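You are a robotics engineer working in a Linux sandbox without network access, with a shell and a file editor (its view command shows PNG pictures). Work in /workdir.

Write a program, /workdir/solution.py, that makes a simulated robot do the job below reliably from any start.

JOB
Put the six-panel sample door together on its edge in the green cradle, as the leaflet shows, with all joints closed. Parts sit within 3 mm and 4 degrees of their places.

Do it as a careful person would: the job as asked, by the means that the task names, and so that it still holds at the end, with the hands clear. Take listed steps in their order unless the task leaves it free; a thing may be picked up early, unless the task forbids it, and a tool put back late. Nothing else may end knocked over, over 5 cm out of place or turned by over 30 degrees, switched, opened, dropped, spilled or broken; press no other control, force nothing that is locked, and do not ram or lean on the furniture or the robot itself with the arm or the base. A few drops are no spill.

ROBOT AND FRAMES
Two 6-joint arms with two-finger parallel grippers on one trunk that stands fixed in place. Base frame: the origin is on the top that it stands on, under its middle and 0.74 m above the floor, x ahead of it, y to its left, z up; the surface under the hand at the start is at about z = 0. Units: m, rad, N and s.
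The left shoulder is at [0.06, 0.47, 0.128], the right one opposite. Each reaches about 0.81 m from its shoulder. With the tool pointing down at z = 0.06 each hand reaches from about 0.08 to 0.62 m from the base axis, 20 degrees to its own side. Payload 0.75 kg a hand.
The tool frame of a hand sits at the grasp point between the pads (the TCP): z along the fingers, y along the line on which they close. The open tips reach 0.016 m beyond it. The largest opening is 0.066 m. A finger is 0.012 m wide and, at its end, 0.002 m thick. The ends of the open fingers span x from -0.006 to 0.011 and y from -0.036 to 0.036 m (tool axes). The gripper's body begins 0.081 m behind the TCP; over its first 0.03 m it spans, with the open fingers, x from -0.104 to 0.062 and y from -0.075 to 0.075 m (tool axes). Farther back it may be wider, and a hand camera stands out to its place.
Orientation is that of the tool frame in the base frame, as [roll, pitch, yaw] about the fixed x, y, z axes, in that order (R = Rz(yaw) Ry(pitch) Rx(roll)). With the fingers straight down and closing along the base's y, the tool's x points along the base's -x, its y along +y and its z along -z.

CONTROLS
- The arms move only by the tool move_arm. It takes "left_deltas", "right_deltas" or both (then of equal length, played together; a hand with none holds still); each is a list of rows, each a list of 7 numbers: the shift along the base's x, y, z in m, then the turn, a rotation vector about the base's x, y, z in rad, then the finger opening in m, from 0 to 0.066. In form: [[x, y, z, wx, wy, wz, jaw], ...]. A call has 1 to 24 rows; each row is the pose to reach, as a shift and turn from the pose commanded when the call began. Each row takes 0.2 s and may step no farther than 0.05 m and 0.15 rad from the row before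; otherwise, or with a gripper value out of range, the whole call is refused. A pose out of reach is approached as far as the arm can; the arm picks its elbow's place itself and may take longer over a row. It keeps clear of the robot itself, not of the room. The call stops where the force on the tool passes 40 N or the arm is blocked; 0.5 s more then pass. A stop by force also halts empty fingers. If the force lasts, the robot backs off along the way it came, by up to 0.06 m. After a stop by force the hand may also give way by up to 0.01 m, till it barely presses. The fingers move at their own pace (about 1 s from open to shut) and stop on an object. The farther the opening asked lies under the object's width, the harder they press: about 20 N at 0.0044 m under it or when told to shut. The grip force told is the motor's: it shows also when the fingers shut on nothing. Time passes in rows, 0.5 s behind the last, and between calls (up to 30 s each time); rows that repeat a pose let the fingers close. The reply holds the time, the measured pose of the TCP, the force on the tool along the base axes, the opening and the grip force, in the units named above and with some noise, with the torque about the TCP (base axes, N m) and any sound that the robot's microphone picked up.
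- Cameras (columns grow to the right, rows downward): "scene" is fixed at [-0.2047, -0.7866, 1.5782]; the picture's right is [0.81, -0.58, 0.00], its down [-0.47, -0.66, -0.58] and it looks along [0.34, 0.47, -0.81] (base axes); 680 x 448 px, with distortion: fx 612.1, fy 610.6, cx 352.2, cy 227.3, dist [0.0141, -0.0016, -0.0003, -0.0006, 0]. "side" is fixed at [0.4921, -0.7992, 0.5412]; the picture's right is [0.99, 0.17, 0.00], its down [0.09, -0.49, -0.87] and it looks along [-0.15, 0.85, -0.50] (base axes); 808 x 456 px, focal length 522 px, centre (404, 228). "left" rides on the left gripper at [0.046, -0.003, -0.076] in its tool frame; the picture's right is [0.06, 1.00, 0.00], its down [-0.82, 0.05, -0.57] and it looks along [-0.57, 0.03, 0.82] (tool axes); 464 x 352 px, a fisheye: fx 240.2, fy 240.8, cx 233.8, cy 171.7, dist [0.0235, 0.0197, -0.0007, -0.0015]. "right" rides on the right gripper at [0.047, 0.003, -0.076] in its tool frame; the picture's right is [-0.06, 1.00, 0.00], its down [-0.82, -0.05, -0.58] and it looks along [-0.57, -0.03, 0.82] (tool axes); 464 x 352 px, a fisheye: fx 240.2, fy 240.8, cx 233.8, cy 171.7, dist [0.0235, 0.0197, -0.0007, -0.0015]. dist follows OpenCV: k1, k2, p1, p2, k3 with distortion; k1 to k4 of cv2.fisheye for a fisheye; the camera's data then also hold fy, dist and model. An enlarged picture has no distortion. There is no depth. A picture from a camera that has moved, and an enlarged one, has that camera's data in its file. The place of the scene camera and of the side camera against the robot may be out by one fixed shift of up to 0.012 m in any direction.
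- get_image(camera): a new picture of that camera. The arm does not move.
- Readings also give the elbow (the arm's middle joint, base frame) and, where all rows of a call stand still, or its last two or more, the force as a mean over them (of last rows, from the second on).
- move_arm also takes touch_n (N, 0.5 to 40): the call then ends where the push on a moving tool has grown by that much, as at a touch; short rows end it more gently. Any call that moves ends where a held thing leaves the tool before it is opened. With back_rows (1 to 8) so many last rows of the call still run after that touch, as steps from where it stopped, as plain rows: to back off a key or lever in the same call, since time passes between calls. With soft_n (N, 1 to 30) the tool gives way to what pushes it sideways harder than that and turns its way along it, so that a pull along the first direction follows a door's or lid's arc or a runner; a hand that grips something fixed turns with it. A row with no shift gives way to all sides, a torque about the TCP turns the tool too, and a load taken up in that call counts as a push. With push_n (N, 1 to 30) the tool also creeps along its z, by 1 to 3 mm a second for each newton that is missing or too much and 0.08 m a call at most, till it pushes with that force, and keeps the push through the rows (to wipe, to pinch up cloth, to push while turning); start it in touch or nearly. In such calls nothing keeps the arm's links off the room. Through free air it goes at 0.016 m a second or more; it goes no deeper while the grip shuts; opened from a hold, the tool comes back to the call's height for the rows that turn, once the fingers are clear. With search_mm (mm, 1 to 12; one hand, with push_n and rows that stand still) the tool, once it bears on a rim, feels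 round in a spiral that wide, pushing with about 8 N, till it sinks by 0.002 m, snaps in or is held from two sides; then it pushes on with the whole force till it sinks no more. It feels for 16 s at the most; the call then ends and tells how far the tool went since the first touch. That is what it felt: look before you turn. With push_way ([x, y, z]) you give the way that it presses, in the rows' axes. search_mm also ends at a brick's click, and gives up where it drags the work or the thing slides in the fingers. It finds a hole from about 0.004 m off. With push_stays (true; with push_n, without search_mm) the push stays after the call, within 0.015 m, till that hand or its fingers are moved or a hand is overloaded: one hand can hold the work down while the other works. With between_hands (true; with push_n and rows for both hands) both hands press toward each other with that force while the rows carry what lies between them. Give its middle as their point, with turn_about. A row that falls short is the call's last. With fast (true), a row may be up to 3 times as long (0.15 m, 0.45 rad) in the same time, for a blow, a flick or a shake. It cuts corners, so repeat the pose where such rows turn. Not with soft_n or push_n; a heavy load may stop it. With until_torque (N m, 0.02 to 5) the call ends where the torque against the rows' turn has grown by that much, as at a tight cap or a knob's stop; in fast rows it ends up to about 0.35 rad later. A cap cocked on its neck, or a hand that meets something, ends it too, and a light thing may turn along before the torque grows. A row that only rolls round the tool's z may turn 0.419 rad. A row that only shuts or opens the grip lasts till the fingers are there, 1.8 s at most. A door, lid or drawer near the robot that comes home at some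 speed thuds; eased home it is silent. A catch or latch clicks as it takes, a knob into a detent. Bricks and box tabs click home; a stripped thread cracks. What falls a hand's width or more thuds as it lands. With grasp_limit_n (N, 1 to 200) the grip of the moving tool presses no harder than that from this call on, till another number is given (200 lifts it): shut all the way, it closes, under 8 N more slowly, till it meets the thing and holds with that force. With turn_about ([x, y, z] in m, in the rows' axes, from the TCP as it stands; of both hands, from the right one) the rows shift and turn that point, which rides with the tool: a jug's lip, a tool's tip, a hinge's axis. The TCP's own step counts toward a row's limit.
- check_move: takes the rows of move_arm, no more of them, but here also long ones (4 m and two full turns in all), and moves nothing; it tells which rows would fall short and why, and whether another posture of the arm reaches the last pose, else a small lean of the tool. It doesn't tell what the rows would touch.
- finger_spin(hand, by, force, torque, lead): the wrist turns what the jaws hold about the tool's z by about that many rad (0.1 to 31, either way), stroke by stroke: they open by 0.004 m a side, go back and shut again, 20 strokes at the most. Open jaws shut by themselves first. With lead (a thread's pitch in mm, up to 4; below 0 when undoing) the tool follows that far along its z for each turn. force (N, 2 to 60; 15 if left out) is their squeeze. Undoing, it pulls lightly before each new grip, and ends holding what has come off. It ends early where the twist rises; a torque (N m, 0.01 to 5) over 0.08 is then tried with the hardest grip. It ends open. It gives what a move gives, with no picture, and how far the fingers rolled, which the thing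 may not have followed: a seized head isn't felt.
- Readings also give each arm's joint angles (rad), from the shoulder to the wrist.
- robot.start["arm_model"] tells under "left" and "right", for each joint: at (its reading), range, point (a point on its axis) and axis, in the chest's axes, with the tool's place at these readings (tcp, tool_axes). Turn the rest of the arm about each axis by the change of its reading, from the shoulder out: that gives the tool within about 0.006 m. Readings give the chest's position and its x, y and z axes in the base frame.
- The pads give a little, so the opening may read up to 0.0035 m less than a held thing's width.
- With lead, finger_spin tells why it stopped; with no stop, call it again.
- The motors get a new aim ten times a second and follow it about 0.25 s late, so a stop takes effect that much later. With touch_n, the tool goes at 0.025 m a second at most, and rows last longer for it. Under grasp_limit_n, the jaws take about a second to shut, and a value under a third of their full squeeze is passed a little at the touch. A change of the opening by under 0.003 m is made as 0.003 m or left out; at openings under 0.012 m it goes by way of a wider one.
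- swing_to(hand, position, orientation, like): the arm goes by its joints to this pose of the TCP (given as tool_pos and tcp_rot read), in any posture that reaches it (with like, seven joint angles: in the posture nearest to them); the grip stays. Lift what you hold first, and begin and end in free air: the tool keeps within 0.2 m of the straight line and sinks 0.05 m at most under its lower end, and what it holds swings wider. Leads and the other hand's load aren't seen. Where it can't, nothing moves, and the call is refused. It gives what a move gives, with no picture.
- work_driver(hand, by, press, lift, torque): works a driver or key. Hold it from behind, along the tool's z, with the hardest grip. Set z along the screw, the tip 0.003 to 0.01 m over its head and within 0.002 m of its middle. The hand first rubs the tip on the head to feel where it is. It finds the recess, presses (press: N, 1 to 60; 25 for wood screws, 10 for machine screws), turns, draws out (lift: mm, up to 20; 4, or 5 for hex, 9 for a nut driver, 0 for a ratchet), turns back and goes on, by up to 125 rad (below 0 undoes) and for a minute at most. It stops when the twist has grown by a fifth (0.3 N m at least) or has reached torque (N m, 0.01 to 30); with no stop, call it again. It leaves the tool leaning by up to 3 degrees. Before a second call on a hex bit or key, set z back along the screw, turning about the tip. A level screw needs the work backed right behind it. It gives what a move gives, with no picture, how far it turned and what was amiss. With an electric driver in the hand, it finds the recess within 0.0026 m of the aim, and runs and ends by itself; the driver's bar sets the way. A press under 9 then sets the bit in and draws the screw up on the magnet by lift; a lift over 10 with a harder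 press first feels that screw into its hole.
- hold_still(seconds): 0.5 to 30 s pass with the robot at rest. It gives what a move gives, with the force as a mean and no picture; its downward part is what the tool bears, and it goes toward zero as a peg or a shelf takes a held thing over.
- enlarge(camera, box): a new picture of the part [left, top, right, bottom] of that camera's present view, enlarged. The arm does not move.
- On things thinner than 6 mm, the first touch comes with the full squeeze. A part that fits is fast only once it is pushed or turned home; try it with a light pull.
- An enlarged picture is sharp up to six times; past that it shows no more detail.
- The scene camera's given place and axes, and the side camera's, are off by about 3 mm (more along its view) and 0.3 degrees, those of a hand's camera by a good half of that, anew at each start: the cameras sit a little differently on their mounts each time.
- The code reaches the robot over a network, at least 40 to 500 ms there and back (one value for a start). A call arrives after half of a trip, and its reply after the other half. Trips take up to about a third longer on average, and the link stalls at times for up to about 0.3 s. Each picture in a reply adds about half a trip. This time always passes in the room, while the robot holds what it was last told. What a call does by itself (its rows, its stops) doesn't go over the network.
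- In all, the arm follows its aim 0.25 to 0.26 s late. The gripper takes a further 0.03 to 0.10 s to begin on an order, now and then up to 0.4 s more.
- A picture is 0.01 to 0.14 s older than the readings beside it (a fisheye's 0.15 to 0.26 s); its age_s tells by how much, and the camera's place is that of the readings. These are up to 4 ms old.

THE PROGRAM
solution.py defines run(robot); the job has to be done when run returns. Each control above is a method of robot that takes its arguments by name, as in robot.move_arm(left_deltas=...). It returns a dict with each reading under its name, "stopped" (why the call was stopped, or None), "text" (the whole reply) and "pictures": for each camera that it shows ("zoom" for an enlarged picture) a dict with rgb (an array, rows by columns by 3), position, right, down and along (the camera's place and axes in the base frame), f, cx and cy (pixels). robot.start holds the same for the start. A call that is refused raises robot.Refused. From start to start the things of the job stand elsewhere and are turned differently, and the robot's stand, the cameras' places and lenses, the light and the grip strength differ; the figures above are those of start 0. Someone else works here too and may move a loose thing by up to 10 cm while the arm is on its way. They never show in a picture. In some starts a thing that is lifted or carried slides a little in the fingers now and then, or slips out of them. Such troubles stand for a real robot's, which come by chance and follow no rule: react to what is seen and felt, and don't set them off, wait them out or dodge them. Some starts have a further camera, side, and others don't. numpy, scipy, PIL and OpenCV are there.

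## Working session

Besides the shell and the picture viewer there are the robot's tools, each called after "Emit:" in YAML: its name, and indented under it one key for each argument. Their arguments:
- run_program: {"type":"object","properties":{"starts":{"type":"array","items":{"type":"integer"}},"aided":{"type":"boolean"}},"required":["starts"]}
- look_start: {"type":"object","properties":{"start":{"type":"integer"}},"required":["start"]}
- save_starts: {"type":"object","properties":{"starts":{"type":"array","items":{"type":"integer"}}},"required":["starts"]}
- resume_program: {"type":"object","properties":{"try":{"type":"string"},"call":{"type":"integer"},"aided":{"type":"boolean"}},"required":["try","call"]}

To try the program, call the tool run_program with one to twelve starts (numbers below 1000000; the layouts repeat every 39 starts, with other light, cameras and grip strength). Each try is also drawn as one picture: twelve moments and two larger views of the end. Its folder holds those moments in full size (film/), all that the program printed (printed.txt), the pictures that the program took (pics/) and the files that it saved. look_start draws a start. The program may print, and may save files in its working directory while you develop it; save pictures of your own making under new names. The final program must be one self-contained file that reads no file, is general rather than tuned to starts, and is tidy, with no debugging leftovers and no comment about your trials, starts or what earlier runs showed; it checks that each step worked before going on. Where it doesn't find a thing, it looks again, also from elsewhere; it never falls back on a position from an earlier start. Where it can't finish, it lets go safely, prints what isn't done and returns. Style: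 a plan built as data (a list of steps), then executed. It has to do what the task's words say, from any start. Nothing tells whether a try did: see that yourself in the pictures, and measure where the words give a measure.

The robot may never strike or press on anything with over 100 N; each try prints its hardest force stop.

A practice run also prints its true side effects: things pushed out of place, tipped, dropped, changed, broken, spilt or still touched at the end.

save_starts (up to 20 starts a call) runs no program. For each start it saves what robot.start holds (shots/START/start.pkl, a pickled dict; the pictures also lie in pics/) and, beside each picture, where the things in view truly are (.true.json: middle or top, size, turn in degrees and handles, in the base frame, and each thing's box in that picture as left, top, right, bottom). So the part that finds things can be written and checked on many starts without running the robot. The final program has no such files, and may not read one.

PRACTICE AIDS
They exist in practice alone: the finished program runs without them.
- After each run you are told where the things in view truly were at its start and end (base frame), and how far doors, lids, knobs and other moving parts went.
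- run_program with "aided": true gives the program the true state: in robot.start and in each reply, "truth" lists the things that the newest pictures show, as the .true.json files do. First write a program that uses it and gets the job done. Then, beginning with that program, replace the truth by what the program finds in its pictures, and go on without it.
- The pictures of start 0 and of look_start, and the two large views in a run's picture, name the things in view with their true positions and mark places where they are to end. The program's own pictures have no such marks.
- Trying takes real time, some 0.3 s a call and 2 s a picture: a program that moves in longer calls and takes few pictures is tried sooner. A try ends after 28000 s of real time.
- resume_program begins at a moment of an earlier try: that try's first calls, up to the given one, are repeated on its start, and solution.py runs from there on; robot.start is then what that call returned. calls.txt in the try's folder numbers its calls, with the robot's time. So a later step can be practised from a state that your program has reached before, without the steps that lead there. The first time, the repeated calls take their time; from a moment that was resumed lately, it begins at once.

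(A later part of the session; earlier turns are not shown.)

```bash
cd /workdir; cat src/00_head.py src/10_shapes.py src/20_kin.py src/30_edges.py
```

```text
"""Puts the six-panel sample door together on its edge in the green cradle.

The arms are soft and their readings are off by degrees, so everything is done by sight.
One Kalman filter (Belief) holds the errors of the arms and cameras and the pose of every
thing. Each picture updates it by fitting the things' edges. The leaflet's steps are data
(PLAN); for each of them a planner picks grips and hand-overs, and the result is checked.
"""
import copy
import functools
import itertools
from dataclasses import dataclass, replace

import cv2
import numpy as np
from scipy.sparse.csgraph import dijkstra
from scipy.spatial import ConvexHull
from scipy.spatial.transform import Rotation
from scipy.special import ndtr

MM = 1e-3
DEG = np.pi / 180
HANDS = ("left", "right")
EX, EY, EZ = np.eye(3)


class Trouble(Exception):
    """A step did not work out; the message says what was seen or felt."""


class NoWay(Trouble):
    """An arm cannot get to a posture without coming too near to something."""


class Lost(Trouble):
    """A part is not where it was believed to be."""

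    def __init__(self, part):
        super().__init__(f"a {part.kind} is not where it was")
        self.part = part


# ---------------------------------------------------------------- rigid motions

def unit(v):
    return v / (np.linalg.norm(v, axis=-1, keepdims=True) + 1e-12)


def skew(v):
    return np.array([[0, -v[2], v[1]], [v[2], 0, -v[0]], [-v[1], v[0], 0]])


def turn(vector):
    """The rotation matrix of a rotation vector."""
    angle = np.linalg.norm(vector)
    k = skew(np.asarray(vector) / (angle + 1e-15))
    return np.eye(3) + np.sin(angle) * k + (1 - np.cos(angle)) * k @ k


def turn_of(matrix):
    return Rotation.from_matrix(matrix[:3, :3]).as_rotvec()


def pose(place=(0, 0, 0), axes=np.eye(3)):
    result = np.eye(4)
    result[:3, :3], result[:3, 3] = axes, place
    return result


def spin(axis, degrees):
    return pose(axes=turn(np.asarray(axis) * degrees * DEG))


def inverse(frame):
    return pose(-frame[:3, :3].T @ frame[:3, 3], frame[:3, :3].T)


def carry(frame, points):
    return np.asarray(points) @ frame[:3, :3].T + frame[:3, 3]


def nudge(six):
    """The pose of a small shift and turn."""
    return pose(six[:3], turn(six[3:]))


def shifted(frame, by):
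    return pose(frame[:3, 3] + by, frame[:3, :3])


def gap(goal, now):
    """The shift and the turn (base axes) that take one pose to another."""
    return np.r_[goal[:3, 3] - now[:3, 3], turn_of(goal[:3, :3] @ now[:3, :3].T)]


def moved(frame, six):
    return pose(frame[:3, 3] + six[:3], turn(six[3:]) @ frame[:3, :3])


def adjoint(frame):
    """Maps a twist (shift, turn) in a frame's own axes to one about the base origin."""
    axes = frame[:3, :3]
    result = np.zeros((6, 6))
    result[:3, :3] = result[3:, 3:] = axes
    result[:3, 3:] = skew(frame[:3, 3]) @ axes
    return result


def spread(shift_mm, turn_deg):
    """Six standard deviations, from mm and degrees."""
    return np.r_[np.broadcast_to(shift_mm, 3) * MM, np.broadcast_to(turn_deg, 3) * DEG]


# ---------------------------------------------------------------- shapes
# A part's own axes are those it has in the door: x along the stiles, y through, z up.

TABLE, OAK, WALNUT, GREEN, STEEL, PAPER, ROBOT, ROOM = range(8)


class Boxes:
    """Boxes that stand for bodies when paths are checked. The frames may have a leading axis of postures."""

    def __init__(self, frames, half):
        self.frames, self.half = frames, half

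    @staticmethod
    def around(pieces):
        low, high = (np.array([end(piece, axis=0) for piece in pieces]) * MM for end in (np.min, np.max))
        return Boxes(np.array([pose(middle) for middle in (low + high) / 2]), (high - low) / 2)

    @staticmethod
    def join(groups):
        return Boxes(np.concatenate([group.frames for group in groups], axis=-3),
                     np.vstack([group.half for group in groups]))

    def at(self, frames):
        return Boxes(frames[..., None, :, :] @ self.frames, self.half)

    def clearance(self, others, most=0.04):
        """For each posture, a lower bound of the distance from the other boxes (separating axes)."""
        frames = self.frames.reshape(-1, len(self.half), 4, 4)
        axes_b = others.frames[:, :3, :3]
        middles = np.tensordot(frames[..., :3, 3], axes_b, (2, 1)) - (others.frames[:, None, :3, 3] @ axes_b)[:, 0]
        outside = np.maximum(np.abs(middles) - others.half, 0)
        k, a, b = np.nonzero((outside ** 2).sum(-1) < (most + np.linalg.norm(self.half, axis=1)[:, None]) ** 2)
        own = frames[k, a, :3, :3].transpose(0, 2, 1) @ axes_b[b]
        crossed = unit(np.cross(own[:, :, None], np.eye(3)).reshape(-1, 9, 3) + 1e-6)
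        axes = np.concatenate([np.broadcast_to(np.eye(3), own.shape), own, crossed], axis=1)
        apart = (np.abs(axes @ middles[k, a, b, :, None]) - np.abs(axes) @ others.half[b, :, None]
                 - np.abs(axes @ own.transpose(0, 2, 1)) @ self.half[a, :, None]).max((1, 2), initial=-1)
        result = np.full(len(frames), most)
        np.minimum.at(result, k, apart)
        return result


class Shape:
    """A union of convex pieces, each given by its corners in mm."""

    def __init__(self, pieces, material, boxes=None):
        self.boxes = boxes or Boxes.around(pieces)
        self.pieces = [np.asarray(piece, float) * MM for piece in pieces]
        materials = np.broadcast_to(material, len(pieces))
        planes, edges, sides = [], [], []
        for corners in self.pieces:
            faces = ConvexHull(corners).equations
            faces = faces[np.unique(np.round(faces, 5) + 0.0, axis=0, return_index=True)[1]]
            on_face = np.abs(corners @ faces[:, :3].T + faces[:, 3]) < 1e-6
            for a, b in itertools.combinations(range(len(corners)), 2):
                shared = np.flatnonzero(on_face[a] & on_face[b])
                if len(shared) > 1:
                    edges.append(corners[[a, b]])
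                    sides.append(faces[shared[:2]])
            planes.append(faces)
        counts = [len(faces) for faces in planes]
        self.first = np.cumsum([0] + counts[:-1])
        self.piece_of = np.repeat(np.arange(len(counts)), counts)
        self.material = materials[self.piece_of]
        self.planes, self.edges, self.sides = np.vstack(planes), np.array(edges), np.array(sides)
        every = np.vstack(self.pieces)
        self.low, self.high = every.min(0), every.max(0)
        self.corners = np.array(list(itertools.product(*zip(self.low, self.high))))
        self.weight = 6700 * sum(ConvexHull(corners).volume for corners in self.pieces)     # N, if it is of wood

    def cast(self, origin, rays):
        """How far each ray goes before it hits the shape, and the plane that it hits."""
        depth, plane = np.full(len(rays), np.inf), np.zeros(len(rays), int)
        a, b = (self.low - origin) / (rays + 1e-12), (self.high - origin) / (rays + 1e-12)
        near = np.flatnonzero(np.maximum(np.minimum(a, b).max(1), 0) < np.maximum(a, b).min(1))
        if len(near):
            slope = self.planes[:, :3] @ rays[near].T + 1e-12
            t = -(self.planes[:, :3] @ origin + self.planes[:, 3])[:, None] / slope
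            entries = np.where(slope < 0, t, -np.inf)
            enter = np.maximum.reduceat(entries, self.first)
            leave = np.minimum.reduceat(np.where(slope > 0, t, np.inf), self.first)
            enter[(enter > leave) | (enter < 0)] = np.inf
            piece = enter.argmin(0)
            depth[near] = enter.min(0)
            plane[near] = np.where(self.piece_of[:, None] == piece, entries, -np.inf).argmax(0)
        return depth, plane


def block(x, y, z):
    """A box from three ranges; a single number stands for minus to plus that."""
    return np.array(list(itertools.product(*[(-r, r) if np.isscalar(r) else r for r in (x, y, z)])), float)


def chamfered(x, y, z, bevel):
    outer = block(x, y, z)
    inward = np.sign(outer.mean(0) - outer) * bevel
    return np.vstack([outer + inward * (1 - axis) for axis in np.eye(3)])


def mirrored(pieces, *axes):
    for axis in axes:
        pieces = pieces + [piece * (1 - 2 * axis) for piece in pieces]
    return pieces


HALF_THICK, HALF_GROOVE, GROOVE_DEPTH, HALF_TENON = 10, 3.4, 7.5, 3.0
SHOULDER, RAIL_END = 63, 83
END_RAIL_X, MIDDLE_RAIL_X, BAY_X = 182, 44, 112
CRADLE_FLOOR = 12


def cheeks(x, z):
    """The two boards on either side of a groove."""
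    return mirrored([block(x, (HALF_GROOVE, HALF_THICK), z)], EY)


def stile_shape():
    floor, deep = 16 - GROOVE_DEPTH, -6
    marks = [MIDDLE_RAIL_X - 9.5, MIDDLE_RAIL_X + 9.5, END_RAIL_X - 11.5, END_RAIL_X + 11.5, 200]
    half = [block(span, HALF_GROOVE, (-16, top))
            for span, top in zip(zip(marks, marks[1:]), (deep, floor, deep, 16))]
    return Shape(cheeks(200, 16) + [block(marks[0], HALF_GROOVE, (-16, floor))] + mirrored(half, EX), OAK,
                 Boxes.around([block(200, HALF_THICK, 16)]))


def rail_shape(half_width, half_tenon, grooves):
    """A rail with one groove has it on its +x side."""
    core = half_width - GROOVE_DEPTH
    body = block((-core if grooves == 2 else -half_width, core), HALF_GROOVE, SHOULDER)
    tenon = chamfered(half_tenon, HALF_TENON, (SHOULDER - 2, RAIL_END), 1.8)
    return Shape(cheeks(half_width, SHOULDER) + [body] + mirrored([tenon], EZ), OAK,
                 Boxes.around([block(half_width, HALF_THICK, SHOULDER), block(half_tenon, HALF_TENON, RAIL_END)]))


def muntin_shape(half_length):
    stub = chamfered((half_length - 2, half_length + 6.5), HALF_TENON, 5.3, 1.8)
    body = block(half_length, HALF_GROOVE, 12 - GROOVE_DEPTH)
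    return Shape(cheeks(half_length, 12) + [body] + mirrored([stub], EX), OAK,
                 Boxes.around([block(half_length, HALF_THICK, 12), block(half_length + 6.5, HALF_TENON, 5.3)]))


def panel_shape(half_length):
    field = np.vstack([block(half_length - 8.5, 3, 23.5), block(half_length - 18, 7, 14.2)])
    return Shape([chamfered(half_length, 3, 32.1, 1.1), field], WALNUT)


def cradle_shape():
    floor = CRADLE_FLOOR
    cheek = [(x, y, z) for x in (119.7, 179.7)
             for y, z in ((10.3, floor), (10.3, 27), (12.8, 33.2), (22, 33.2), (28.3, floor))]
    stop = [(x, y, z) for y in (-20, 20)
            for x, z in ((200.3, floor), (200.3, 24), (203.3, 30.2), (214.6, 30.2), (214.6, floor))]
    screw = [(197.7 + 4.5 * np.cos(a), 27 + 4.5 * np.sin(a), z) for a in np.arange(8) * np.pi / 4 for z in (floor, 15)]
    green = [block(214.6, 35, (0, floor))] + mirrored([np.array(cheek)], EX, EY) + mirrored([np.array(stop)], EX)
    return Shape(green + mirrored([np.array(screw)], EX, EY), [GREEN] * len(green) + [STEEL] * 4, Boxes.around(green))


SLOTS = (-48, 0, 48)


def rest_shape():
    ribs = [block(68, (slot + side * 3.4, slot + side * 12.3), (10, 19)) for slot in SLOTS for side in (-1, 1)]
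    return Shape([block(68, 68, (0, 10))] + ribs, OAK, Boxes.around([block(68, 68, (0, 19))]))


def leaflet_shape():
    tent = [(x, y, z) for x in (-210, 210) for y, z in ((-97, 0), (97, 0), (97, 265), (88, 265))]
    sheet = Boxes.around([block(210, (0, 60), (0, 325))]).at(pose([0, -0.097, 0]) @ spin(EX, -35))
    return Shape([tent], PAPER, Boxes.join([sheet, Boxes.around([block(210, (20, 97), (0, 165))])]))


SHAPES = {
    "stile": stile_shape(), "end rail": rail_shape(18, 11, 1), "middle rail": rail_shape(16, 9, 2),
    "long muntin": muntin_shape(51.4), "short muntin": muntin_shape(27.4),
    "large panel": panel_shape(58.5), "small panel": panel_shape(34.5),
    "cradle": cradle_shape(), "rest": rest_shape(), "leaflet": leaflet_shape(),
}

# The hand in tool axes. A finger's inner face is at y = 0; it is a V of two legs on a root.
FINGER = Shape([
    np.vstack([block((-6, 11), (-1, 4), (17,)), block((-9, 14), (-1, 10), (2,))]),
    np.vstack([block((-9, 2), (-1, 10), (2,)), block((-30, -18), (-1, 26), (-56,))]),
    np.vstack([block((2, 14), (-1, 10), (2,)), block((23, 36), (-1, 26), (-56,))]),
    block((-30, 36), (-1, 27), (-83, -50))], ROBOT,
    Boxes.around([block((-6, 11), (0, 4), (10, 16)), block((-8, 13), (0, 8), (0, 10)),
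                  block((-13, 18), (0, 12), (-14, 0)), block((-18, 23), (0, 16), (-28, -14)),
                  block((-23, 29), (0, 20), (-42, -28)), block((-29, 35), (0, 25), (-83, -42))]))
PALM = Shape([block((-22, 28), 75, (-111, -81)), block((-28, 28), 35, (-215, -111)),
              block((-104, -24), 26, (-150, -95))], ROBOT)
PAD = np.array([2.5, 0, 8]) * MM        # the middle of the pads
LENS = Shape([block((36, 62), 15, (-96, -71))], ROBOT)
# The arm's links from the shoulder, with the arm stretched upward.
UPPER_ARM = Shape([block((-25, 25), 25, (110, 270)), block((-25, 95), 50, (265, 335))], ROBOT)
FOREARM = Shape([block((35, 85), 50, (290, 360)), block((28, 92), 32, (360, 610))], ROBOT)
FOOT = Boxes.around([block(110, 110, (-128, -116)), block((-190, 75), 75, (-116, -50)), block(45, 55, (-50, 25))])
STAND = Boxes.around([block(2000, 2000, (-200, 0)), block((-200, 45), 50, (0, 700))])      # table and camera post
WALLS = Boxes.around([block((0, 200), 2000, (0, 1000)), block(2000, (0, 200), (0, 1000))])  # about their corner


def finger_frames(opening):
    return pose([0, opening / 2, 0]), pose([0, -opening / 2, 0], np.diag([1.0, -1.0, 1.0]))


def hand_boxes(opening):
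    return Boxes.join([PALM.boxes, LENS.boxes] + [FINGER.boxes.at(frame) for frame in finger_frames(opening)])


# ---------------------------------------------------------------- kinematics

JOINTS = [0, 1, 3, 4, 5, 6]          # the third of the seven readings is no joint
JOINT_AXES = np.array([EZ, EY, EY, EZ, EY, EZ])     # with the arm stretched upward


def joint_motions(axes, points, angles):
    """How each link has moved when the joints have turned by these angles (any leading axes)."""
    angles = np.asarray(angles)
    frame, frames = np.eye(4), []
    for i, (axis, point) in enumerate(zip(axes, points)):
        k, angle = skew(axis), angles[..., i, None, None]
        step = np.broadcast_to(np.eye(4), angles.shape[:-1] + (4, 4)).copy()
        step[..., :3, :3] += np.sin(angle) * k + (1 - np.cos(angle)) * (k @ k)
        step[..., :3, 3] = point - step[..., :3, :3] @ point
        frame = frame @ step
        frames.append(frame)
    return frames


class Chain:
    """One arm as its motors know it: waist, shoulder and elbow in a plane, then a spherical wrist."""

    def __init__(self, start, hand):
        model = start["arm_model"][hand]
        axes, points, at, self.range = (np.array(model[key])[JOINTS] for key in ("axis", "point", "at", "range"))
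        self.shoulder = points[1] + start["chest position"]
        upper = carry(joint_motions(unit(axes), points, -at)[1], points[2]) - points[1]
        self.upper, self.kink = np.hypot(upper[0], upper[2]), np.arctan2(upper[0], upper[2])
        self.fore, self.hand = np.linalg.norm([points[4] - points[2], model["tcp"] - points[4]], axis=1)
        elbow = self.shoulder + upper * [1, 0, 1]
< truncated lines 351-352 >
...s[-1] + self.hand * EZ)

    def links(self, angles):
        """The poses of the upper arm, the forearm and the tool."""
        motions = joint_motions(JOINT_AXES, self.points, angles)
        return motions[1] @ pose(self.shoulder), motions[2] @ pose(self.shoulder), motions[5] @ self.home

    def tool(self, angles):
        return self.links(angles)[2]

    def twists(self, angles):
        """Columns: each joint's twist about the base origin."""
        motions = np.array(joint_motions(JOINT_AXES, self.points, angles))
        axes = (motions[:, :3, :3] @ JOINT_AXES[..., None])[..., 0]
        points = (motions[:, :3, :3] @ self.points[..., None])[..., 0] + motions[:, :3, 3]
        return np.vstack([np.cross(points, axes).T, axes.T])

    def torques(self, angles, load):
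        """What the joints have to bear, from the weights (N) at the elbow, the wrist and the tool."""
        motions = joint_motions(JOINT_AXES, self.points, angles[..., None, :] + 1e-6 * np.eye(7, 6))
        weights = (1, self.points[2], 5.2), (2, self.points[4], 5.65), (5, self.home[:3, 3], 2.5 + load)
        energy = sum(weight * motions[link][..., 2, :] @ np.r_[point, 1] for link, point, weight in weights)
        return (energy[..., :6] - energy[..., 6:]) / 1e-6

    def solve(self, tools):
        """Joint angles for a stack of poses (elbow up, wrist bent forward), and the reach to spare in m."""
        tools = np.asarray(tools)
        wrist = tools[..., :3, 3] - self.hand * tools[..., :3, 2] - self.shoulder
        waist = np.arctan2(wrist[..., 1], wrist[..., 0])
        length = np.linalg.norm(wrist, axis=-1)
        lean = np.arctan2(np.hypot(wrist[..., 0], wrist[..., 1]), wrist[..., 2])
        a, b = self.upper, self.fore
        shoulder = lean - np.arccos(np.clip((a * a + length ** 2 - b * b) / (2 * a * length), -1, 1)) - self.kink
        pitch = lean + np.arccos(np.clip((b * b + length ** 2 - a * a) / (2 * b * length), -1, 1))
        cw, sw, cp, sp = np.cos(waist), np.sin(waist), np.cos(pitch), np.sin(pitch)
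        forearm = np.stack([np.stack([cw * cp, sw * cp, -sp], -1), np.stack([-sw, cw, 0 * cw], -1),
                            np.stack([cw * sp, sw * sp, cp], -1)], -2)
        rest = forearm @ tools[..., :3, :3]
        return np.stack([waist, shoulder, pitch - shoulder, np.arctan2(rest[..., 1, 2], rest[..., 0, 2]),
                         np.arccos(np.clip(rest[..., 2, 2], -1, 1)),
                         np.arctan2(rest[..., 2, 1], -rest[..., 2, 0])], -1), a + b - length

    def strain(self, angles, spare, reserve=0.0):
        """The cost of postures: it grows toward the ends of joints and reach and toward a straight wrist."""
        room = np.minimum(angles - self.range[:, 0], self.range[:, 1] - angles).min(-1)
        bend, roll = angles[..., 4], angles[..., 5]
        housing = 0.104 * np.maximum(-np.cos(roll), 0) + 0.026 * np.abs(np.sin(roll))   # stands out toward the forearm
        slack = np.stack([room - 0.08, (spare - 0.010) * 8, bend - 0.25,
                          np.pi / 2 + np.arctan2(0.05, housing) - np.arcsin(0.035 / np.hypot(0.05, housing)) - bend])
        return np.where(slack.min(0) > reserve, np.exp(-np.maximum(slack, 0) / 0.2).sum(0), np.inf)


# ---------------------------------------------------------------- edges in pictures

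# Rough colours; only the differences between them are used.
COLOURS = np.log([(130, 125, 135), (185, 130, 70), (105, 62, 45), (75, 115, 90),
                  (45, 42, 45), (215, 205, 208), (45, 43, 46), (90, 90, 90)])
COLOUR_METRIC = np.eye(3) - 0.9 / 3     # brightness counts little: shadows change it
TABLE_TOP = 1.6 * MM                    # the table hides this much of what lies on it
TABLE_CORNER = (-0.08, -0.7)            # its free corner; plain walls stand at the opposite one


class Picture:
    """An enlarged picture, which has no distortion."""

    def __init__(self, hand, data):
        self.hand = hand
        self.f, self.centre = data["f"], np.array([data["cx"], data["cy"]]) - 0.5
        self.rgb = cv2.GaussianBlur(data["rgb"].astype(np.float32), (0, 0), 0.8) + 4
        self.size = np.array(self.rgb.shape[1::-1])

    def project(self, local):
        return self.centre + self.f * local[..., :2] / local[..., 2:]

    def rays(self, pixels):
        return np.c_[(pixels - self.centre) / self.f, np.ones(len(pixels))]

    def colours(self, pixels):
        """The colours at a two-dimensional array of pixels; NaN outside the picture."""
        return cv2.remap(self.rgb, pixels.astype(np.float32), None, cv2.INTER_LINEAR,
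                         borderMode=cv2.BORDER_CONSTANT, borderValue=(np.nan,) * 3)


def camera_frame(data):
    axes = Rotation.from_matrix(np.array([data["right"], data["down"], data["along"]]).T)
    return pose(data["position"], axes.as_matrix())


def lens_pixels(data, local):
    """Where points in a camera's axes lie in its plain, distorted picture."""
    radius = np.hypot(local[:, 0], local[:, 1]) + 1e-9
    angle = np.minimum(np.arctan2(radius, local[:, 2]), 1.3)
    if data.get("model") == "fisheye":
        reach = angle * (1 + sum(k * angle ** (2 * i + 2) for i, k in enumerate(data["dist"])))
    else:
        reach = np.tan(angle)
    return np.array([data["cx"], data["cy"]]) + data["f"] * local[:, :2] * (reach / radius)[:, None]


def cast_scene(bodies, origin, rays):
    """For each ray the depth, body, material and normal of what it hits, the table or the room if nothing else."""
    depth = np.where(rays[:, 2] < -1e-6, (TABLE_TOP - origin[2]) / np.minimum(rays[:, 2], -1e-6), 9.0)
    beyond = (origin[:2] + np.minimum(depth, 1)[:, None] * rays[:, :2] < TABLE_CORNER).any(1)
    owner, material, normal = np.full(len(rays), -1), np.where(beyond, ROOM, TABLE), np.tile(EZ, (len(rays), 1))
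    for index, (shape, frame) in enumerate(bodies):
        far, plane = shape.cast(carry(inverse(frame), origin), rays @ frame[:3, :3])
        hit = far < depth
        depth[hit], owner[hit], material[hit] = far[hit], index, shape.material[plane[hit]]
        normal[hit] = shape.planes[plane[hit], :3] @ frame[:3, :3].T
    return depth, owner, material, normal


def edge_points(picture, camera, shape, frame, spacing):
    """Points (camera axes) along the edges that face the camera, their way in the picture, and their edge."""
    eye = carry(inverse(frame), camera[:3, 3])
    which = np.flatnonzero((shape.sides[..., :3] @ eye + shape.sides[..., 3] > 0).any(1))
    ends = carry(inverse(camera), np.maximum(carry(frame, shape.edges[which]), [-9, -9, TABLE_TOP]))
    low, high = (3 - picture.centre) / picture.f, (picture.size - 4 - picture.centre) / picture.f
    walls = np.array([[1, 0, -low[0]], [0, 1, -low[1]], [-1, 0, high[0]], [0, -1, high[1]], [0, 0, 1]])
    a, b = np.moveaxis(ends @ walls.T - [0, 0, 0, 0, 0.03], 1, 0)
    cut = a / (a - b + 1e-15)
    t0, t1 = np.where(a < 0, np.where(b > a, cut, 2), 0).max(1), np.where(b < 0, np.where(b < a, cut, -1), 1).min(1)
    keep = t0 < t1
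    start, step = ends[keep, 0], ends[keep, 1] - ends[keep, 0]
    first, last = start + t0[keep, None] * step, start + t1[keep, None] * step
    run = picture.project(last) - picture.project(first)
    count = (np.linalg.norm(run, axis=1) / spacing + 0.3).astype(int)
    edge = np.repeat(np.arange(len(count)), count)
    share = ((np.arange(len(edge)) - (np.cumsum(count) - count)[edge] + 0.5) / count[edge])[:, None]
    near, far = (1 - share) / first[edge, 2:], share / last[edge, 2:]
    return (near * first[edge] + far * last[edge]) / (near + far), unit(run)[edge], which[keep][edge]


class Edges:
    """Points on the edges that a camera should see of some bodies, and what it does see near them."""

    def __init__(self, picture, camera, bodies, wanted, spacing=9):
        found = [edge_points(picture, camera, *bodies[i], spacing) for i in wanted]
        local, along, edge = (np.concatenate(column) for column in zip(*found))
        body = np.repeat(wanted, [len(points) for points, _, _ in found])
        pixel, across, depth = picture.project(local), along @ [[0, 1], [-1, 0]], local[:, 2]

        def beside(chosen, pixels):
            aside = np.vstack([pixel[chosen] - pixels * across[chosen], pixel[chosen] + pixels * across[chosen]])
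            hits = cast_scene(bodies, camera[:3, 3], picture.rays(aside) @ camera[:3, :3].T)
            return [np.array(np.split(column, 2)) for column in hits]

        far, owner, material, normal = beside(slice(None), 1.2)
        slack = 0.5 * MM + 5 * depth / picture.f
        mixed = (material[0] != material[1]) & (material != ROOM).all(0)
        crease = ((normal[0] * normal[1]).sum(1) < 0.95) | (np.abs(far[0] - far[1]) > 2 * slack)
        keep = ((far > depth - slack).all(0) & ((owner == body) & (far < depth + slack)).any(0)
                & (material != ROBOT).all(0) & (mixed | crease))
        _, _, outer_material, outer_normal = beside(keep, 4.5)      # an edge close to another is no use
        alone = ((outer_normal * normal[:, keep]).sum(2) > 0.95).all(0) | mixed[keep]
        keep[keep] = alone & (outer_material == material[:, keep]).all(0)
        self.picture, self.body, self.edge = picture, body[keep], (body * 1000 + edge)[keep]
        self.pixel, self.along, self.across = pixel[keep], along[keep], across[keep]
        self.depth, self.mixed, self.material = depth[keep], mixed[keep], material[:, keep]
        self.all_wood = np.isin(self.material, (OAK, WALNUT)).all(0)
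        self.points = carry(camera, local[keep])
        slant = (self.across * local[keep, :2]).sum(1) / self.depth
        gain = np.c_[self.across, -slant] * (picture.f / self.depth)[:, None] @ camera[:3, :3].T
        self.rows = np.c_[gain, np.cross(self.points, gain)]    # pixels across the edge per twist

    def seek(self, reach, most=6):
        """Notes the likeliest steps of colour within reach pixels across each edge point."""
        half = int(reach.max()) + 4
        offsets = np.arange(-half, half + 1)
        line = self.pixel[:, None] + offsets[:, None] * self.across[:, None]
        profile = np.mean([self.picture.colours(line + t * self.along[:, None]) for t in (-3, -1, 1, 3)], axis=0)
        level = (profile[:, :-6] + profile[:, 6:] + profile[:, 3:-3]) / 3
        step = np.nan_to_num((profile[:, 4:-2] - profile[:, 2:-4]) / level) * 1.6
        expected = COLOURS[self.material[1]] - COLOURS[self.material[0]]
        expected = expected @ COLOUR_METRIC / ((expected @ COLOUR_METRIC * expected).sum(1, keepdims=True) + 1e-9)
        shade = np.abs(step.mean(2))
        tint = np.linalg.norm(step - step.mean(2, keepdims=True), axis=2)
        response = np.where(self.mixed[:, None], (step * expected[:, None]).sum(2) / 0.5,
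                            np.maximum(shade - 0.8 * tint, 0.3 * shade) / 0.12)
        before, here, after = response[:, :-2], response[:, 1:-1], response[:, 2:]
        place = offsets[4:-4] + (before - after) / (2 * np.minimum(before - 2 * here + after, -1e-6))
        contrast = np.nan_to_num(np.tanh(np.log(profile[:, 7:-1].mean(2) / profile[:, 1:-7].mean(2))))
        place += contrast * np.where(self.mixed, 0.37 + self.picture.f / 1250, 0.2)[:, None]    # bright sides swell
        strength = np.where((here >= before) & (here > after) & (np.abs(place) < reach[:, None] + 1), here, 0)
        best = np.argsort(-strength * np.exp(-(offsets[4:-4] / reach[:, None]) ** 2), axis=1)[:, :most]
        strength = np.clip((np.take_along_axis(strength, best, 1) - 0.2) / 0.8, 0, 1)
        self.strength = strength * np.where(self.mixed, 1, 0.4)[:, None]
        self.place = np.where(strength > 0, np.take_along_axis(place, best, 1), 0)
        self.blur = np.hypot(0.7, 0.12 * MM * self.picture.f / self.depth)

    def matches(self, shift, width):
        """How well each noted step agrees with the edges shifted by so many pixels."""
        return self.strength * np.exp(-0.5 * ((self.place - shift[..., None]) / width[:, None]) ** 2)

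    def support(self, matched):
        """For each body in good view, the share of its edges that was found. Those within wood may not show."""
        weight = np.where(self.all_wood, np.maximum(matched, 0.2), self.mixed)
        total, found = np.bincount(self.body, weight), np.bincount(self.body, weight * matched)
        return {index: found[index] / total[index] for index in np.flatnonzero(total >= 10)}

    def score(self, shift, width):
        return 0.25 * np.log1p(self.matches(shift, width).sum(-1) / 0.08).sum(-1)


def guess_widely(edges, gain, offset, random, count=400, keep=5):
    """Likely values of u ~ N(0, 1) where the edges shift by offset + gain @ u, from a particle filter."""
    u, weight = np.zeros((count, gain.shape[1])), np.ones(count)
    cov = np.eye(gain.shape[1])
    merit = edges.strength.max(1) ** 2 / (0.3 + edges.strength.sum(1))
    for _ in range(60):
        doubt = (gain @ cov * gain).sum(1)
        choice = merit * np.log1p(doubt / edges.blur ** 2) * (doubt > 2 * edges.blur ** 2)
        if choice.sum() < 1e-6:
            break
        i = random.choice(len(choice), p=choice / choice.sum())
        merit[i] = 0
        variance = doubt[i] + edges.blur[i] ** 2
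        misses = edges.place[i] - (offset[i] + u @ gain[i])[:, None]
        odds = np.c_[edges.strength[i] * np.exp(-0.5 * misses ** 2 / variance) / np.sqrt(variance),
                     np.full(count, 0.1 / max(np.sqrt(variance), 5))].cumsum(1)
        misses = np.c_[misses, random.normal(size=count) * np.sqrt(variance)]
        picked = (odds < random.random((count, 1)) * odds[:, -1:]).sum(1)
        kalman = cov @ gain[i] / variance
        u += misses[np.arange(count), picked][:, None] * kalman
        cov -= np.outer(kalman, kalman) * variance
        weight *= odds[:, -1] / odds[:, -1].mean()
        if weight.sum() ** 2 < 0.3 * count * (weight ** 2).sum():
            u, weight = u[random.choice(count, count, p=weight / weight.sum())], np.ones(count)
    u = np.unique(u, axis=0)
    scores = edges.score(offset + u @ gain.T, 2 * edges.blur) - 0.5 * (u ** 2).sum(1)
    return u[np.argsort(-scores)[:keep]]


def settle(edges, gain, offset, u, widths, use=True):
    """Refines u on the nearest steps. Also gives the information won and how well each point matched."""
    _, edge = np.unique(edges.edge, return_inverse=True)
    for width in widths:
        match = edges.matches(offset + gain @ u, edges.blur * width)
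        share = match / (match.sum(1, keepdims=True) + 0.05)
        matched = share.sum(1)
        aim = (share * edges.place).sum(1) / (matched + 1e-9)
        crowd = np.maximum(1, np.bincount(edge, matched)[edge] / 3)     # points of one edge err together
        weight = use * matched / crowd / (edges.blur * np.sqrt(width)) ** 2
        information = np.eye(len(u)) + gain.T * weight @ gain
        u = np.linalg.solve(information, gain.T @ (weight * (aim - offset)))
    return u, information, matched
```

```bash
cd /workdir; cat src/40_belief.py src/50_arm.py
```

```text
# ---------------------------------------------------------------- what is believed

STOCK = {"cradle": 1, "leaflet": 1, "rest": 2, "stile": 2, "end rail": 2, "middle rail": 2,
         "long muntin": 2, "short muntin": 1, "large panel": 4, "small panel": 2}


class Thing:
    """Its frame is in the base frame or, while a hand holds it, in that hand's tool frame."""

    def __init__(self, kind, frame, rows):
        self.kind, self.shape, self.frame, self.rows = kind, SHAPES[kind], frame, rows
        self.holder = None
        self.place = None       # its place in the door, once it is there
        self.groove_seen = False


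class Belief:
    """A Kalman filter over the errors of both arms and the poses of all things.

    An arm has 24 errors: of its joints, its foot, its camera's mount, and a wobble of the tool that
    is forgotten as the arm moves on. A thing's error is a small shift and turn in its own axes.
    """
    OFFSETS, FOOT, WOBBLE, MOUNT = range(4)
    PRIOR = np.array([np.array([1.5, 0.8, 0.8, 3.5, 2.0, 1.5]) * DEG, spread(4, 0.4),
                      spread(0.6, 0.15), spread(2, 0.2)])
    NOISE = spread(0.1, 0.04)       # of one reading

    def __init__(self, start):
        self.chain = {hand: Chain(start, hand) for hand in HANDS}
        self.errors = np.zeros((len(HANDS), 4, 6))
        self.cov = np.diag(np.tile(self.PRIOR.ravel(), len(HANDS)) ** 2)
        self.things, self.angles, self.opening = [], {}, {}
        self.corner = np.array([0.74, 0.58, 0])     # of the walls; the nearest it can be, until it is seen
        self.random = np.random.default_rng(0)
        self.mount = {hand: inverse(read_tool(start, hand)) @ camera_frame(start["pictures"][hand]) for hand in HANDS}
        for hand in HANDS:
            self.angles[hand] = self.chain[hand].solve(read_tool(start, hand))[0]
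            self.opening[hand] = start[hand + "_gripper_width"]

    # -- the arms

    @staticmethod
    def rows(hand, group):
        first = 24 * HANDS.index(hand) + 6 * group
        return slice(first, first + 6)

    def error(self, hand, group):
        return self.errors[HANDS.index(hand), group]

    def foot(self, hand):
        shoulder = pose(self.chain[hand].shoulder)
        return shoulder @ nudge(self.error(hand, self.FOOT)) @ inverse(shoulder)

    def links(self, hand, angles=None):
        """Where the upper arm, the forearm and the tool truly are at these readings."""
        angles = self.angles[hand] if angles is None else angles
        upper, fore, tool = self.chain[hand].links(angles + self.error(hand, self.OFFSETS))
        foot = self.foot(hand)
        return foot @ upper, foot @ fore, foot @ tool @ nudge(self.error(hand, self.WOBBLE))

    def tool(self, hand, angles=None):
        return self.links(hand, angles)[2]

    def lens(self, hand):
        return self.mount[hand] @ nudge(self.error(hand, self.MOUNT))

    def camera(self, hand):
        return self.tool(hand) @ self.lens(hand)

    def solve(self, hand, tools, reserve=0.0):
        """The readings at which the tool truly has these poses, and the strain of those postures."""
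        chain = self.chain[hand]
        angles, spare = chain.solve(inverse(self.foot(hand)) @ tools @ inverse(nudge(self.error(hand, self.WOBBLE))))
        angles = angles - self.error(hand, self.OFFSETS)
        return angles, chain.strain(angles, spare, reserve)

    def tool_gain(self, hand):
        """The tool's twist about the base origin for each error."""
        chain, gain = self.chain[hand], np.zeros((6, len(self.cov)))
        gain[:, self.rows(hand, self.OFFSETS)] = chain.twists(self.angles[hand] + self.error(hand, self.OFFSETS))
        gain[:, self.rows(hand, self.FOOT)] = adjoint(pose(chain.shoulder))
        gain[:, self.rows(hand, self.WOBBLE)] = adjoint(self.tool(hand))
        return gain

    def camera_gain(self, hand):
        gain = self.tool_gain(hand)
        gain[:, self.rows(hand, self.MOUNT)] = adjoint(self.camera(hand))
        return gain

    def note_tool(self, hand, read):
        """Takes in a new reading of the tool's pose."""
        angles = self.chain[hand].solve(read)[0]
        kept = np.exp(-np.linalg.norm(angles - self.angles[hand]) / 0.6)
        rows = self.rows(hand, self.WOBBLE)
        self.error(hand, self.WOBBLE)[:] *= kept
        self.cov[rows] *= kept
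        self.cov[:, rows] *= kept
        self.loosen(rows, np.hypot(self.PRIOR[self.WOBBLE] * np.sqrt(1 - kept ** 2), self.NOISE))
        self.angles[hand] = angles

    def set_arms(self, angles, opening):
        for hand in HANDS:
            self.note_tool(hand, self.chain[hand].tool(angles[hand]))
        self.opening = dict(opening)

    def robot_bodies(self, hand, own_view):
        upper, fore, tool = self.links(hand)
        fingers = [(FINGER, tool @ frame) for frame in finger_frames(self.opening[hand])]
        return fingers + [(PALM, tool), (UPPER_ARM, upper), (FOREARM, fore)] + ([] if own_view else [(LENS, tool)])

    # -- the things

    def add(self, kind, frame, doubt):
        thing = Thing(kind, frame, slice(len(self.cov), len(self.cov) + 6))
        self.cov = np.pad(self.cov, (0, 6))
        self.things.append(thing)
        self.loosen_thing(thing, doubt)
        return thing

    def remove(self, thing):
        self.cov = np.delete(np.delete(self.cov, thing.rows, 0), thing.rows, 1)
        self.things.remove(thing)
        for index, other in enumerate(self.things):
            first = self.errors.size + 6 * index
            other.rows = slice(first, first + 6)

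    def lacking(self, kinds=STOCK):
        return [kind for kind in kinds if sum(thing.kind == kind for thing in self.things) < STOCK[kind]]

    def frame(self, thing):
        return self.tool(thing.holder) @ thing.frame if thing.holder else thing.frame

    def gain(self, thing):
        gain = self.tool_gain(thing.holder) if thing.holder else np.zeros((6, len(self.cov)))
        gain[:, thing.rows] = adjoint(self.frame(thing))
        return gain

    def held_by(self, hand):
        return next((thing for thing in self.things if thing.holder == hand), None)

    def hand_to(self, thing, holder):
        """From now on the thing goes with this hand, or stays where it is if there is none."""
        frame, gain = self.frame(thing), self.gain(thing)
        change = np.eye(len(self.cov))
        change[thing.rows] = adjoint(inverse(frame)) @ (gain - self.tool_gain(holder) if holder else gain)
        self.cov = change @ self.cov @ change.T
        thing.holder, thing.frame = holder, inverse(self.tool(holder)) @ frame if holder else frame

    def turn_over(self, thing, half_turn):
        change = np.eye(len(self.cov))
        change[thing.rows, thing.rows] = adjoint(inverse(half_turn))
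        self.cov = change @ self.cov @ change.T
        thing.frame = thing.frame @ half_turn

    def loosen(self, rows, doubt):
        self.cov[rows, rows] += np.diag(doubt ** 2)

    def loosen_thing(self, thing, doubt, about=None):
        """The thing may have moved by this much in the axes of a frame: the base's at its middle, if none is given."""
        frame = self.frame(thing)
        gain = adjoint(inverse(frame) @ (pose(frame[:3, 3]) if about is None else about)) * doubt
        self.cov[thing.rows, thing.rows] += gain @ gain.T

    def apply(self, change):
        self.errors = self.errors + change[:self.errors.size].reshape(self.errors.shape)
        for thing in self.things:
            thing.frame = thing.frame @ nudge(change[thing.rows])

    def measure(self, gain, miss, doubt):
        """Takes in that gain @ errors = miss, to within doubt."""
        kalman = self.cov @ gain.T @ np.linalg.inv(gain @ self.cov @ gain.T + np.diag(doubt ** 2))
        self.apply(kalman @ miss)
        self.cov = self.cov - kalman @ gain @ self.cov

    def put(self, thing, base, place, doubt):
        """Whatever was known of a thing, it now has this place on another, to within doubt."""
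        change = np.eye(len(self.cov))
        thing.frame = base.frame @ place
        change[thing.rows] = adjoint(inverse(thing.frame)) @ self.gain(base)
        self.cov = change @ self.cov @ change.T
        self.loosen(thing.rows, doubt)

    def tie(self, thing, base, place, doubt):
        """Takes in that a thing has this place on another, to within doubt."""
        gain = adjoint(inverse(thing.frame)) @ (self.gain(thing) - self.gain(base))
        self.measure(gain, gap(inverse(thing.frame) @ base.frame @ place, np.eye(4)), doubt)

    def note_grasp(self, thing, hand):
        """The thing now goes with this hand, square between its pads."""
        self.hand_to(thing, hand)
        pads = self.tool(hand) @ pose(PAD)
        self.loosen_thing(thing, spread((0.8, 2, 0.8), (3, 1.5, 3)), pads)
        held = inverse(pose(PAD)) @ thing.frame
        normal = max(np.r_[held[:3, :3].T, -held[:3, :3].T], key=lambda axis: axis[1])
        lean = np.cross(normal, EY)
        gain = adjoint(inverse(pads)) @ (self.gain(thing) - self.tool_gain(hand))
        self.measure(gain[[1, 3, 5]], np.array([-held[:3, 3] @ normal, lean[0], lean[2]]), spread(0.5, 1)[[1, 3, 5]])

    def loosen_grip(self, thing, slide, swing):
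        """A held thing may have slid by so many mm and swung by so many degrees between the pads."""
        self.loosen_thing(thing, spread((slide, 0.2, slide), (0.35, swing, 0.35)), self.tool(thing.holder) @ pose(PAD))

    def copy(self):
        twin = copy.copy(self)
        twin.errors, twin.cov, twin.things = self.errors.copy(), self.cov.copy(), list(map(copy.copy, self.things))
        twin.angles, twin.opening = dict(self.angles), dict(self.opening)
        return twin

    # -- pictures

    def bodies(self, viewer):
        robot = [body for hand in HANDS for body in self.robot_bodies(hand, hand == viewer)]
        return [(thing.shape, self.frame(thing)) for thing in self.things] + robot

    def edges(self, picture, root, wanted):
        """The edges that a picture should show, and by how many pixels each error in root's columns shifts them."""
        edges = Edges(picture, self.camera(picture.hand), self.bodies(picture.hand), wanted)
        gain, eye = np.zeros((len(edges.body), root.shape[1])), self.camera_gain(picture.hand)
        for index in np.unique(edges.body):
            chosen = edges.body == index
            gain[chosen] = edges.rows[chosen] @ ((self.gain(self.things[index]) - eye) @ root)
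        return edges, gain

    def fit(self, picture, wanted):
        """The errors that fit a picture best, their covariance, the fit's score and each thing's support."""
        root = np.linalg.cholesky(self.cov + 1e-13 * np.eye(len(self.cov)))
        u, left_out = np.zeros(len(root)), []
        for attempt in range(3):
            trial = self.copy()
            trial.apply(root @ u)
            edges, gain = trial.edges(picture, root, wanted)
            if len(gain) < 8:
                return None
            offset, doubt, before = -gain @ u, np.linalg.norm(gain, axis=1), gain @ u
            edges.seek(np.clip(3 * doubt, 6, 110 if attempt == 0 else 12))
            starts = [u]
            if attempt == 0 and np.percentile(doubt / edges.blur, 90) > 2:
                sizes, ways = np.linalg.eigh(gain.T @ gain)
                ways = ways[:, sizes > 1]
                starts += list(guess_widely(edges, gain @ ways, offset, self.random) @ ways.T)
            use = ~np.isin(edges.body, left_out)
            fits = [settle(edges, gain, offset, start, (4, 3, 2, 1.5, 1.5), use) for start in starts]
            scores = [edges.score(offset + gain @ fit[0], 1.5 * edges.blur) - 0.5 * fit[0] @ fit[0] for fit in fits]
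            u, information, matched = fits[int(np.argmax(scores))]
            support = edges.support(matched)
            poor = [index for index, share in support.items() if share < 0.35]
            if poor == left_out and np.abs(gain @ u - before).max() < 3:
                break
            left_out = poor
        return Fit(root @ u, root @ np.linalg.solve(information, root.T), max(scores), support, edges, matched)

    def see(self, picture):
        """Takes in a picture. Gives the support of each thing that it should show well."""
        fit = self.fit(picture, range(len(self.things))) if self.things else None
        if fit is None:
            return {}
        if max(fit.support.values(), default=0) > 0.45:
            self.apply(fit.change)
            self.cov = fit.cov
        return {self.things[index]: share for index, share in fit.support.items()}


@dataclass
class Fit:
    change: np.ndarray
    cov: np.ndarray
    score: float
    support: dict
    edges: Edges
    matched: np.ndarray


def read_tool(reply, hand):
    return pose(reply[hand + "_tool_pos"], Rotation.from_euler("xyz", reply[hand + "_tcp_rot"]).as_matrix())


# ---------------------------------------------------------------- moving an arm

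WIDE = 0.066
WHOLE_VIEW = (72, 10, 392, 260)


class Softness:
    """How far beyond its place a joint has to be aimed: by its sag to bear the weight, and by its play to move.

    Both follow from the load. A Kalman filter learns an offset of each sag, a factor of each play, and by
    how much the robot's commanded pose differs from the noted one (a shift, and a turn in the tool's axes).
    """
    STIFFNESS = np.array([43, 240, 240, 65, 115, 30])       # N m per rad
    FRICTION = np.array([4.5, 2.2, 3.5, 1.0, 2.1, 4.7]) * 1e-3
    PRIOR = np.r_[np.full(6, 1.5e-3), np.full(6, 0.12)]

    def __init__(self, chain):
        self.chain, self.learnt, self.cov = chain, np.zeros(12), np.diag(np.r_[self.PRIOR ** 2, np.zeros(6)])

    def at(self, angles, load):
        sag = self.chain.torques(angles, load) / self.STIFFNESS
        return sag + self.learnt[:6], (self.FRICTION + 0.5 * np.abs(sag)) * (1 + self.learnt[6:])

    def travel(self, far):
        kept = np.exp(-far / np.repeat([1.5, 30], 6))
        self.learnt = self.learnt * kept
        kept = np.r_[kept, np.ones(6)]
        self.cov = self.cov * np.outer(kept, kept) + np.diag(np.r_[self.PRIOR, np.zeros(6)] ** 2 * (1 - kept ** 2))

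    def doubt_command(self):
        self.cov[12:, 12:] += np.diag(spread(4, 0.8) ** 2)

    def learn(self, angles, load, aim, way):
        """Takes in where joints came to rest that were driven toward an aim in free air. Gives the command's error."""
        sag, play = self.at(angles, load)
        driven, tool = np.abs(way) == 1, self.chain.tool(angles)
        joints = np.linalg.inv(adjoint(pose(-tool[:3, 3])) @ self.chain.twists(angles))
        noise = (joints * spread(0.35, 0.08))[driven]
        gain = np.c_[np.eye(6), np.diag(way * play), -joints[:, :3], -joints[:, 3:] @ tool[:3, :3]][driven]
        miss = (aim - angles - sag - way * play)[driven]
        total = gain @ self.cov @ gain.T + noise @ noise.T + np.eye(len(miss)) * 0.7e-3 ** 2
        total *= max(1, miss @ np.linalg.solve(total, miss) / 10)
        kalman = self.cov @ gain.T @ np.linalg.inv(total)
        self.learnt, self.cov = self.learnt + kalman[:12] @ miss, self.cov - kalman @ gain @ self.cov
        return kalman[12:] @ miss


class Arm:
    """Moves one arm by its readings, making up for sag and friction, and takes its camera's pictures."""

    def __init__(self, robot, belief, hand):
        self.robot, self.belief, self.hand, self.chain = robot, belief, hand, belief.chain[hand]
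        self.softness = Softness(self.chain)
        self.command = self.guess_command()
        self.jaw = WIDE
        self.fisheye = {key: value for key, value in robot.start["pictures"][hand].items() if key != "rgb"}

    @property
    def load(self):
        held = self.belief.held_by(self.hand)
        return held.shape.weight if held else 0

    @property
    def angles(self):
        return self.belief.angles[self.hand]

    @property
    def tool(self):
        return self.belief.tool(self.hand)

    @property
    def opening(self):
        return self.belief.opening[self.hand]

    def guess_command(self):
        """At the start and after a stop the robot is told to stay where it is, which the readings show only roughly."""
        self.softness.doubt_command()
        return shifted(self.chain.tool(self.angles + self.softness.at(self.angles, self.load)[0]), -1.7 * MM * EZ)

    def send(self, aims, **options):
        """Plays rows of commanded tool poses. Tells why the robot stopped, if it did."""
        for first in range(0, len(aims), 24):
            rows = [[*map(float, gap(aim, self.command)), float(self.jaw)] for aim in aims[first:first + 24]]
            reply = self.robot.move_arm(**{self.hand + "_deltas": rows}, **options)
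            self.command = aims[first + len(rows) - 1]
            for hand in HANDS:
                self.belief.note_tool(hand, read_tool(reply, hand))
                self.belief.opening[hand] = reply[hand + "_gripper_width"]
            stopped = reply["stopped"] or ("out of reach" if "out of reach" in reply["text"] else "")
            if stopped:
                self.command = self.guess_command()
            self.check_loads(stopped)
            if stopped:
                return stopped
        return None

    def check_loads(self, stopped):
        for part in self.belief.things:
            if part.holder and (self.belief.opening[part.holder] < 3 * MM
                                or part.holder == self.hand and "held thing" in stopped):
                self.belief.hand_to(part, None)
                raise Lost(part)

    def follow(self, path, pace=1.0, free=True, **options):
        """Drives the readings through these joint angles. In free air it learns from where they end."""
        path = np.vstack([self.angles, path])
        self.softness.travel(np.linalg.norm(path[-1] - path[0]))
        sag, play = self.softness.at(path, self.load)
        way = np.sign(np.diff(path, axis=0)) * np.minimum(np.abs(path[1:] - path[0]) / 1e-3, 1)
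        aims, relaxed = path + sag + np.vstack([way[:1], way]) * play, self.chain.solve(self.command)[0]
        if pace < 1:        # take up the play first, so that all joints start together
            rows = np.vstack([self.paced(np.array([relaxed, aims[0]]), 1), self.paced(aims, pace)])
        else:
            rows = self.paced(np.vstack([relaxed, aims[1:]]), pace)
        rows = np.vstack([rows, [aims[-1]] * 3, path[-1] + sag[-1]])    # at last the joints relax, or they would creep on
        stopped = self.send(self.chain.tool(rows), **options)
        if free and not stopped:
            error = self.softness.learn(self.angles, self.load, aims[-1], way[-1])
            self.command = shifted(self.command, error[:3]) @ pose(axes=turn(error[3:]))
        return stopped

    def paced(self, aims, pace):
        """Rows along a path of joint angles, with a gentle start and end."""
        fine = np.vstack([np.linspace(a, b, 6)[1:] for a, b in zip(aims, aims[1:])] + [aims[-1:]])
        fine = np.vstack([aims[:1], fine])
        tools = self.chain.tool(fine)
        turns = Rotation.from_matrix(tools[1:, :3, :3] @ tools[:-1, :3, :3].transpose(0, 2, 1)).magnitude()
        steps = np.max([np.linalg.norm(np.diff(tools[:, :3, 3], axis=0), axis=1) / 0.042, turns / 0.135,
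                        np.abs(np.diff(fine, axis=0)).max(1) / 0.18], axis=0)
        along = np.r_[0, np.cumsum(steps / pace + 1e-9)]
        count = int(np.ceil(along[-1] + 0.6))
        speed = np.ones(count)
        speed[[0, -1]] = 0.7
        marks = np.cumsum(speed) / speed.sum() * along[-1]
        return np.array([np.interp(marks, along, column) for column in fine.T]).T

    def line(self, goal):
        """The readings along a straight line to a true pose of the tool."""
        start = self.tool
        way = gap(goal, start)
        count = 1 + int(max(np.linalg.norm(way[:3]) / 0.008, np.linalg.norm(way[3:]) / 0.05))
        return self.belief.solve(self.hand, np.array([moved(start, way * (i + 1) / count) for i in range(count)]))[0]

    def slide(self, goal, pace=0.4, **options):
        return self.follow(self.line(goal), pace, **options)

    def settle(self, goal, within, focus=np.eye(4), tries=3):
        """Brings a frame that rides with the tool to within these shifts and turns (base axes) of its goal."""
        for attempt in range(tries + 1):
            miss = gap(goal @ focus, self.tool @ focus) / within
            size = np.linalg.norm(miss)
            if size < 1 or attempt == tries:
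                return size
            twists = self.chain.twists(self.angles + self.belief.error(self.hand, Belief.OFFSETS))
            gain = adjoint(pose(-(self.tool @ focus)[:3, 3])) @ twists / within[:, None]
            reluctance = np.diag(self.softness.at(self.angles, self.load)[1] / 1e-4 / size)        # sticky joints are moved least
            step = np.linalg.solve(gain.T @ gain + reluctance ** 2, gain.T @ miss)
            if self.follow([self.angles + step]):
                return np.inf

    def set_jaw(self, opening):
        self.jaw = float(np.clip(opening, 0, WIDE))
        return self.send([self.command])

    def picture(self, points=None):
        """A picture of the whole view, or enlarged on some points in the base frame."""
        box = WHOLE_VIEW
        if points is not None:
            pixels = lens_pixels(self.fisheye, carry(inverse(self.belief.camera(self.hand)), points))
            middle = np.clip((pixels.min(0) + pixels.max(0)) / 2, 40, [424, 312])
            half = np.clip(np.ptp(pixels, axis=0).max() / 2 + 8, 38, 150)
            box = np.clip(np.r_[middle - half, middle + half], 0, [464, 352] * 2)
        return Picture(self.hand, self.robot.enlarge(camera=self.hand, box=[int(edge) for edge in box])["pictures"]["zoom"])
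```

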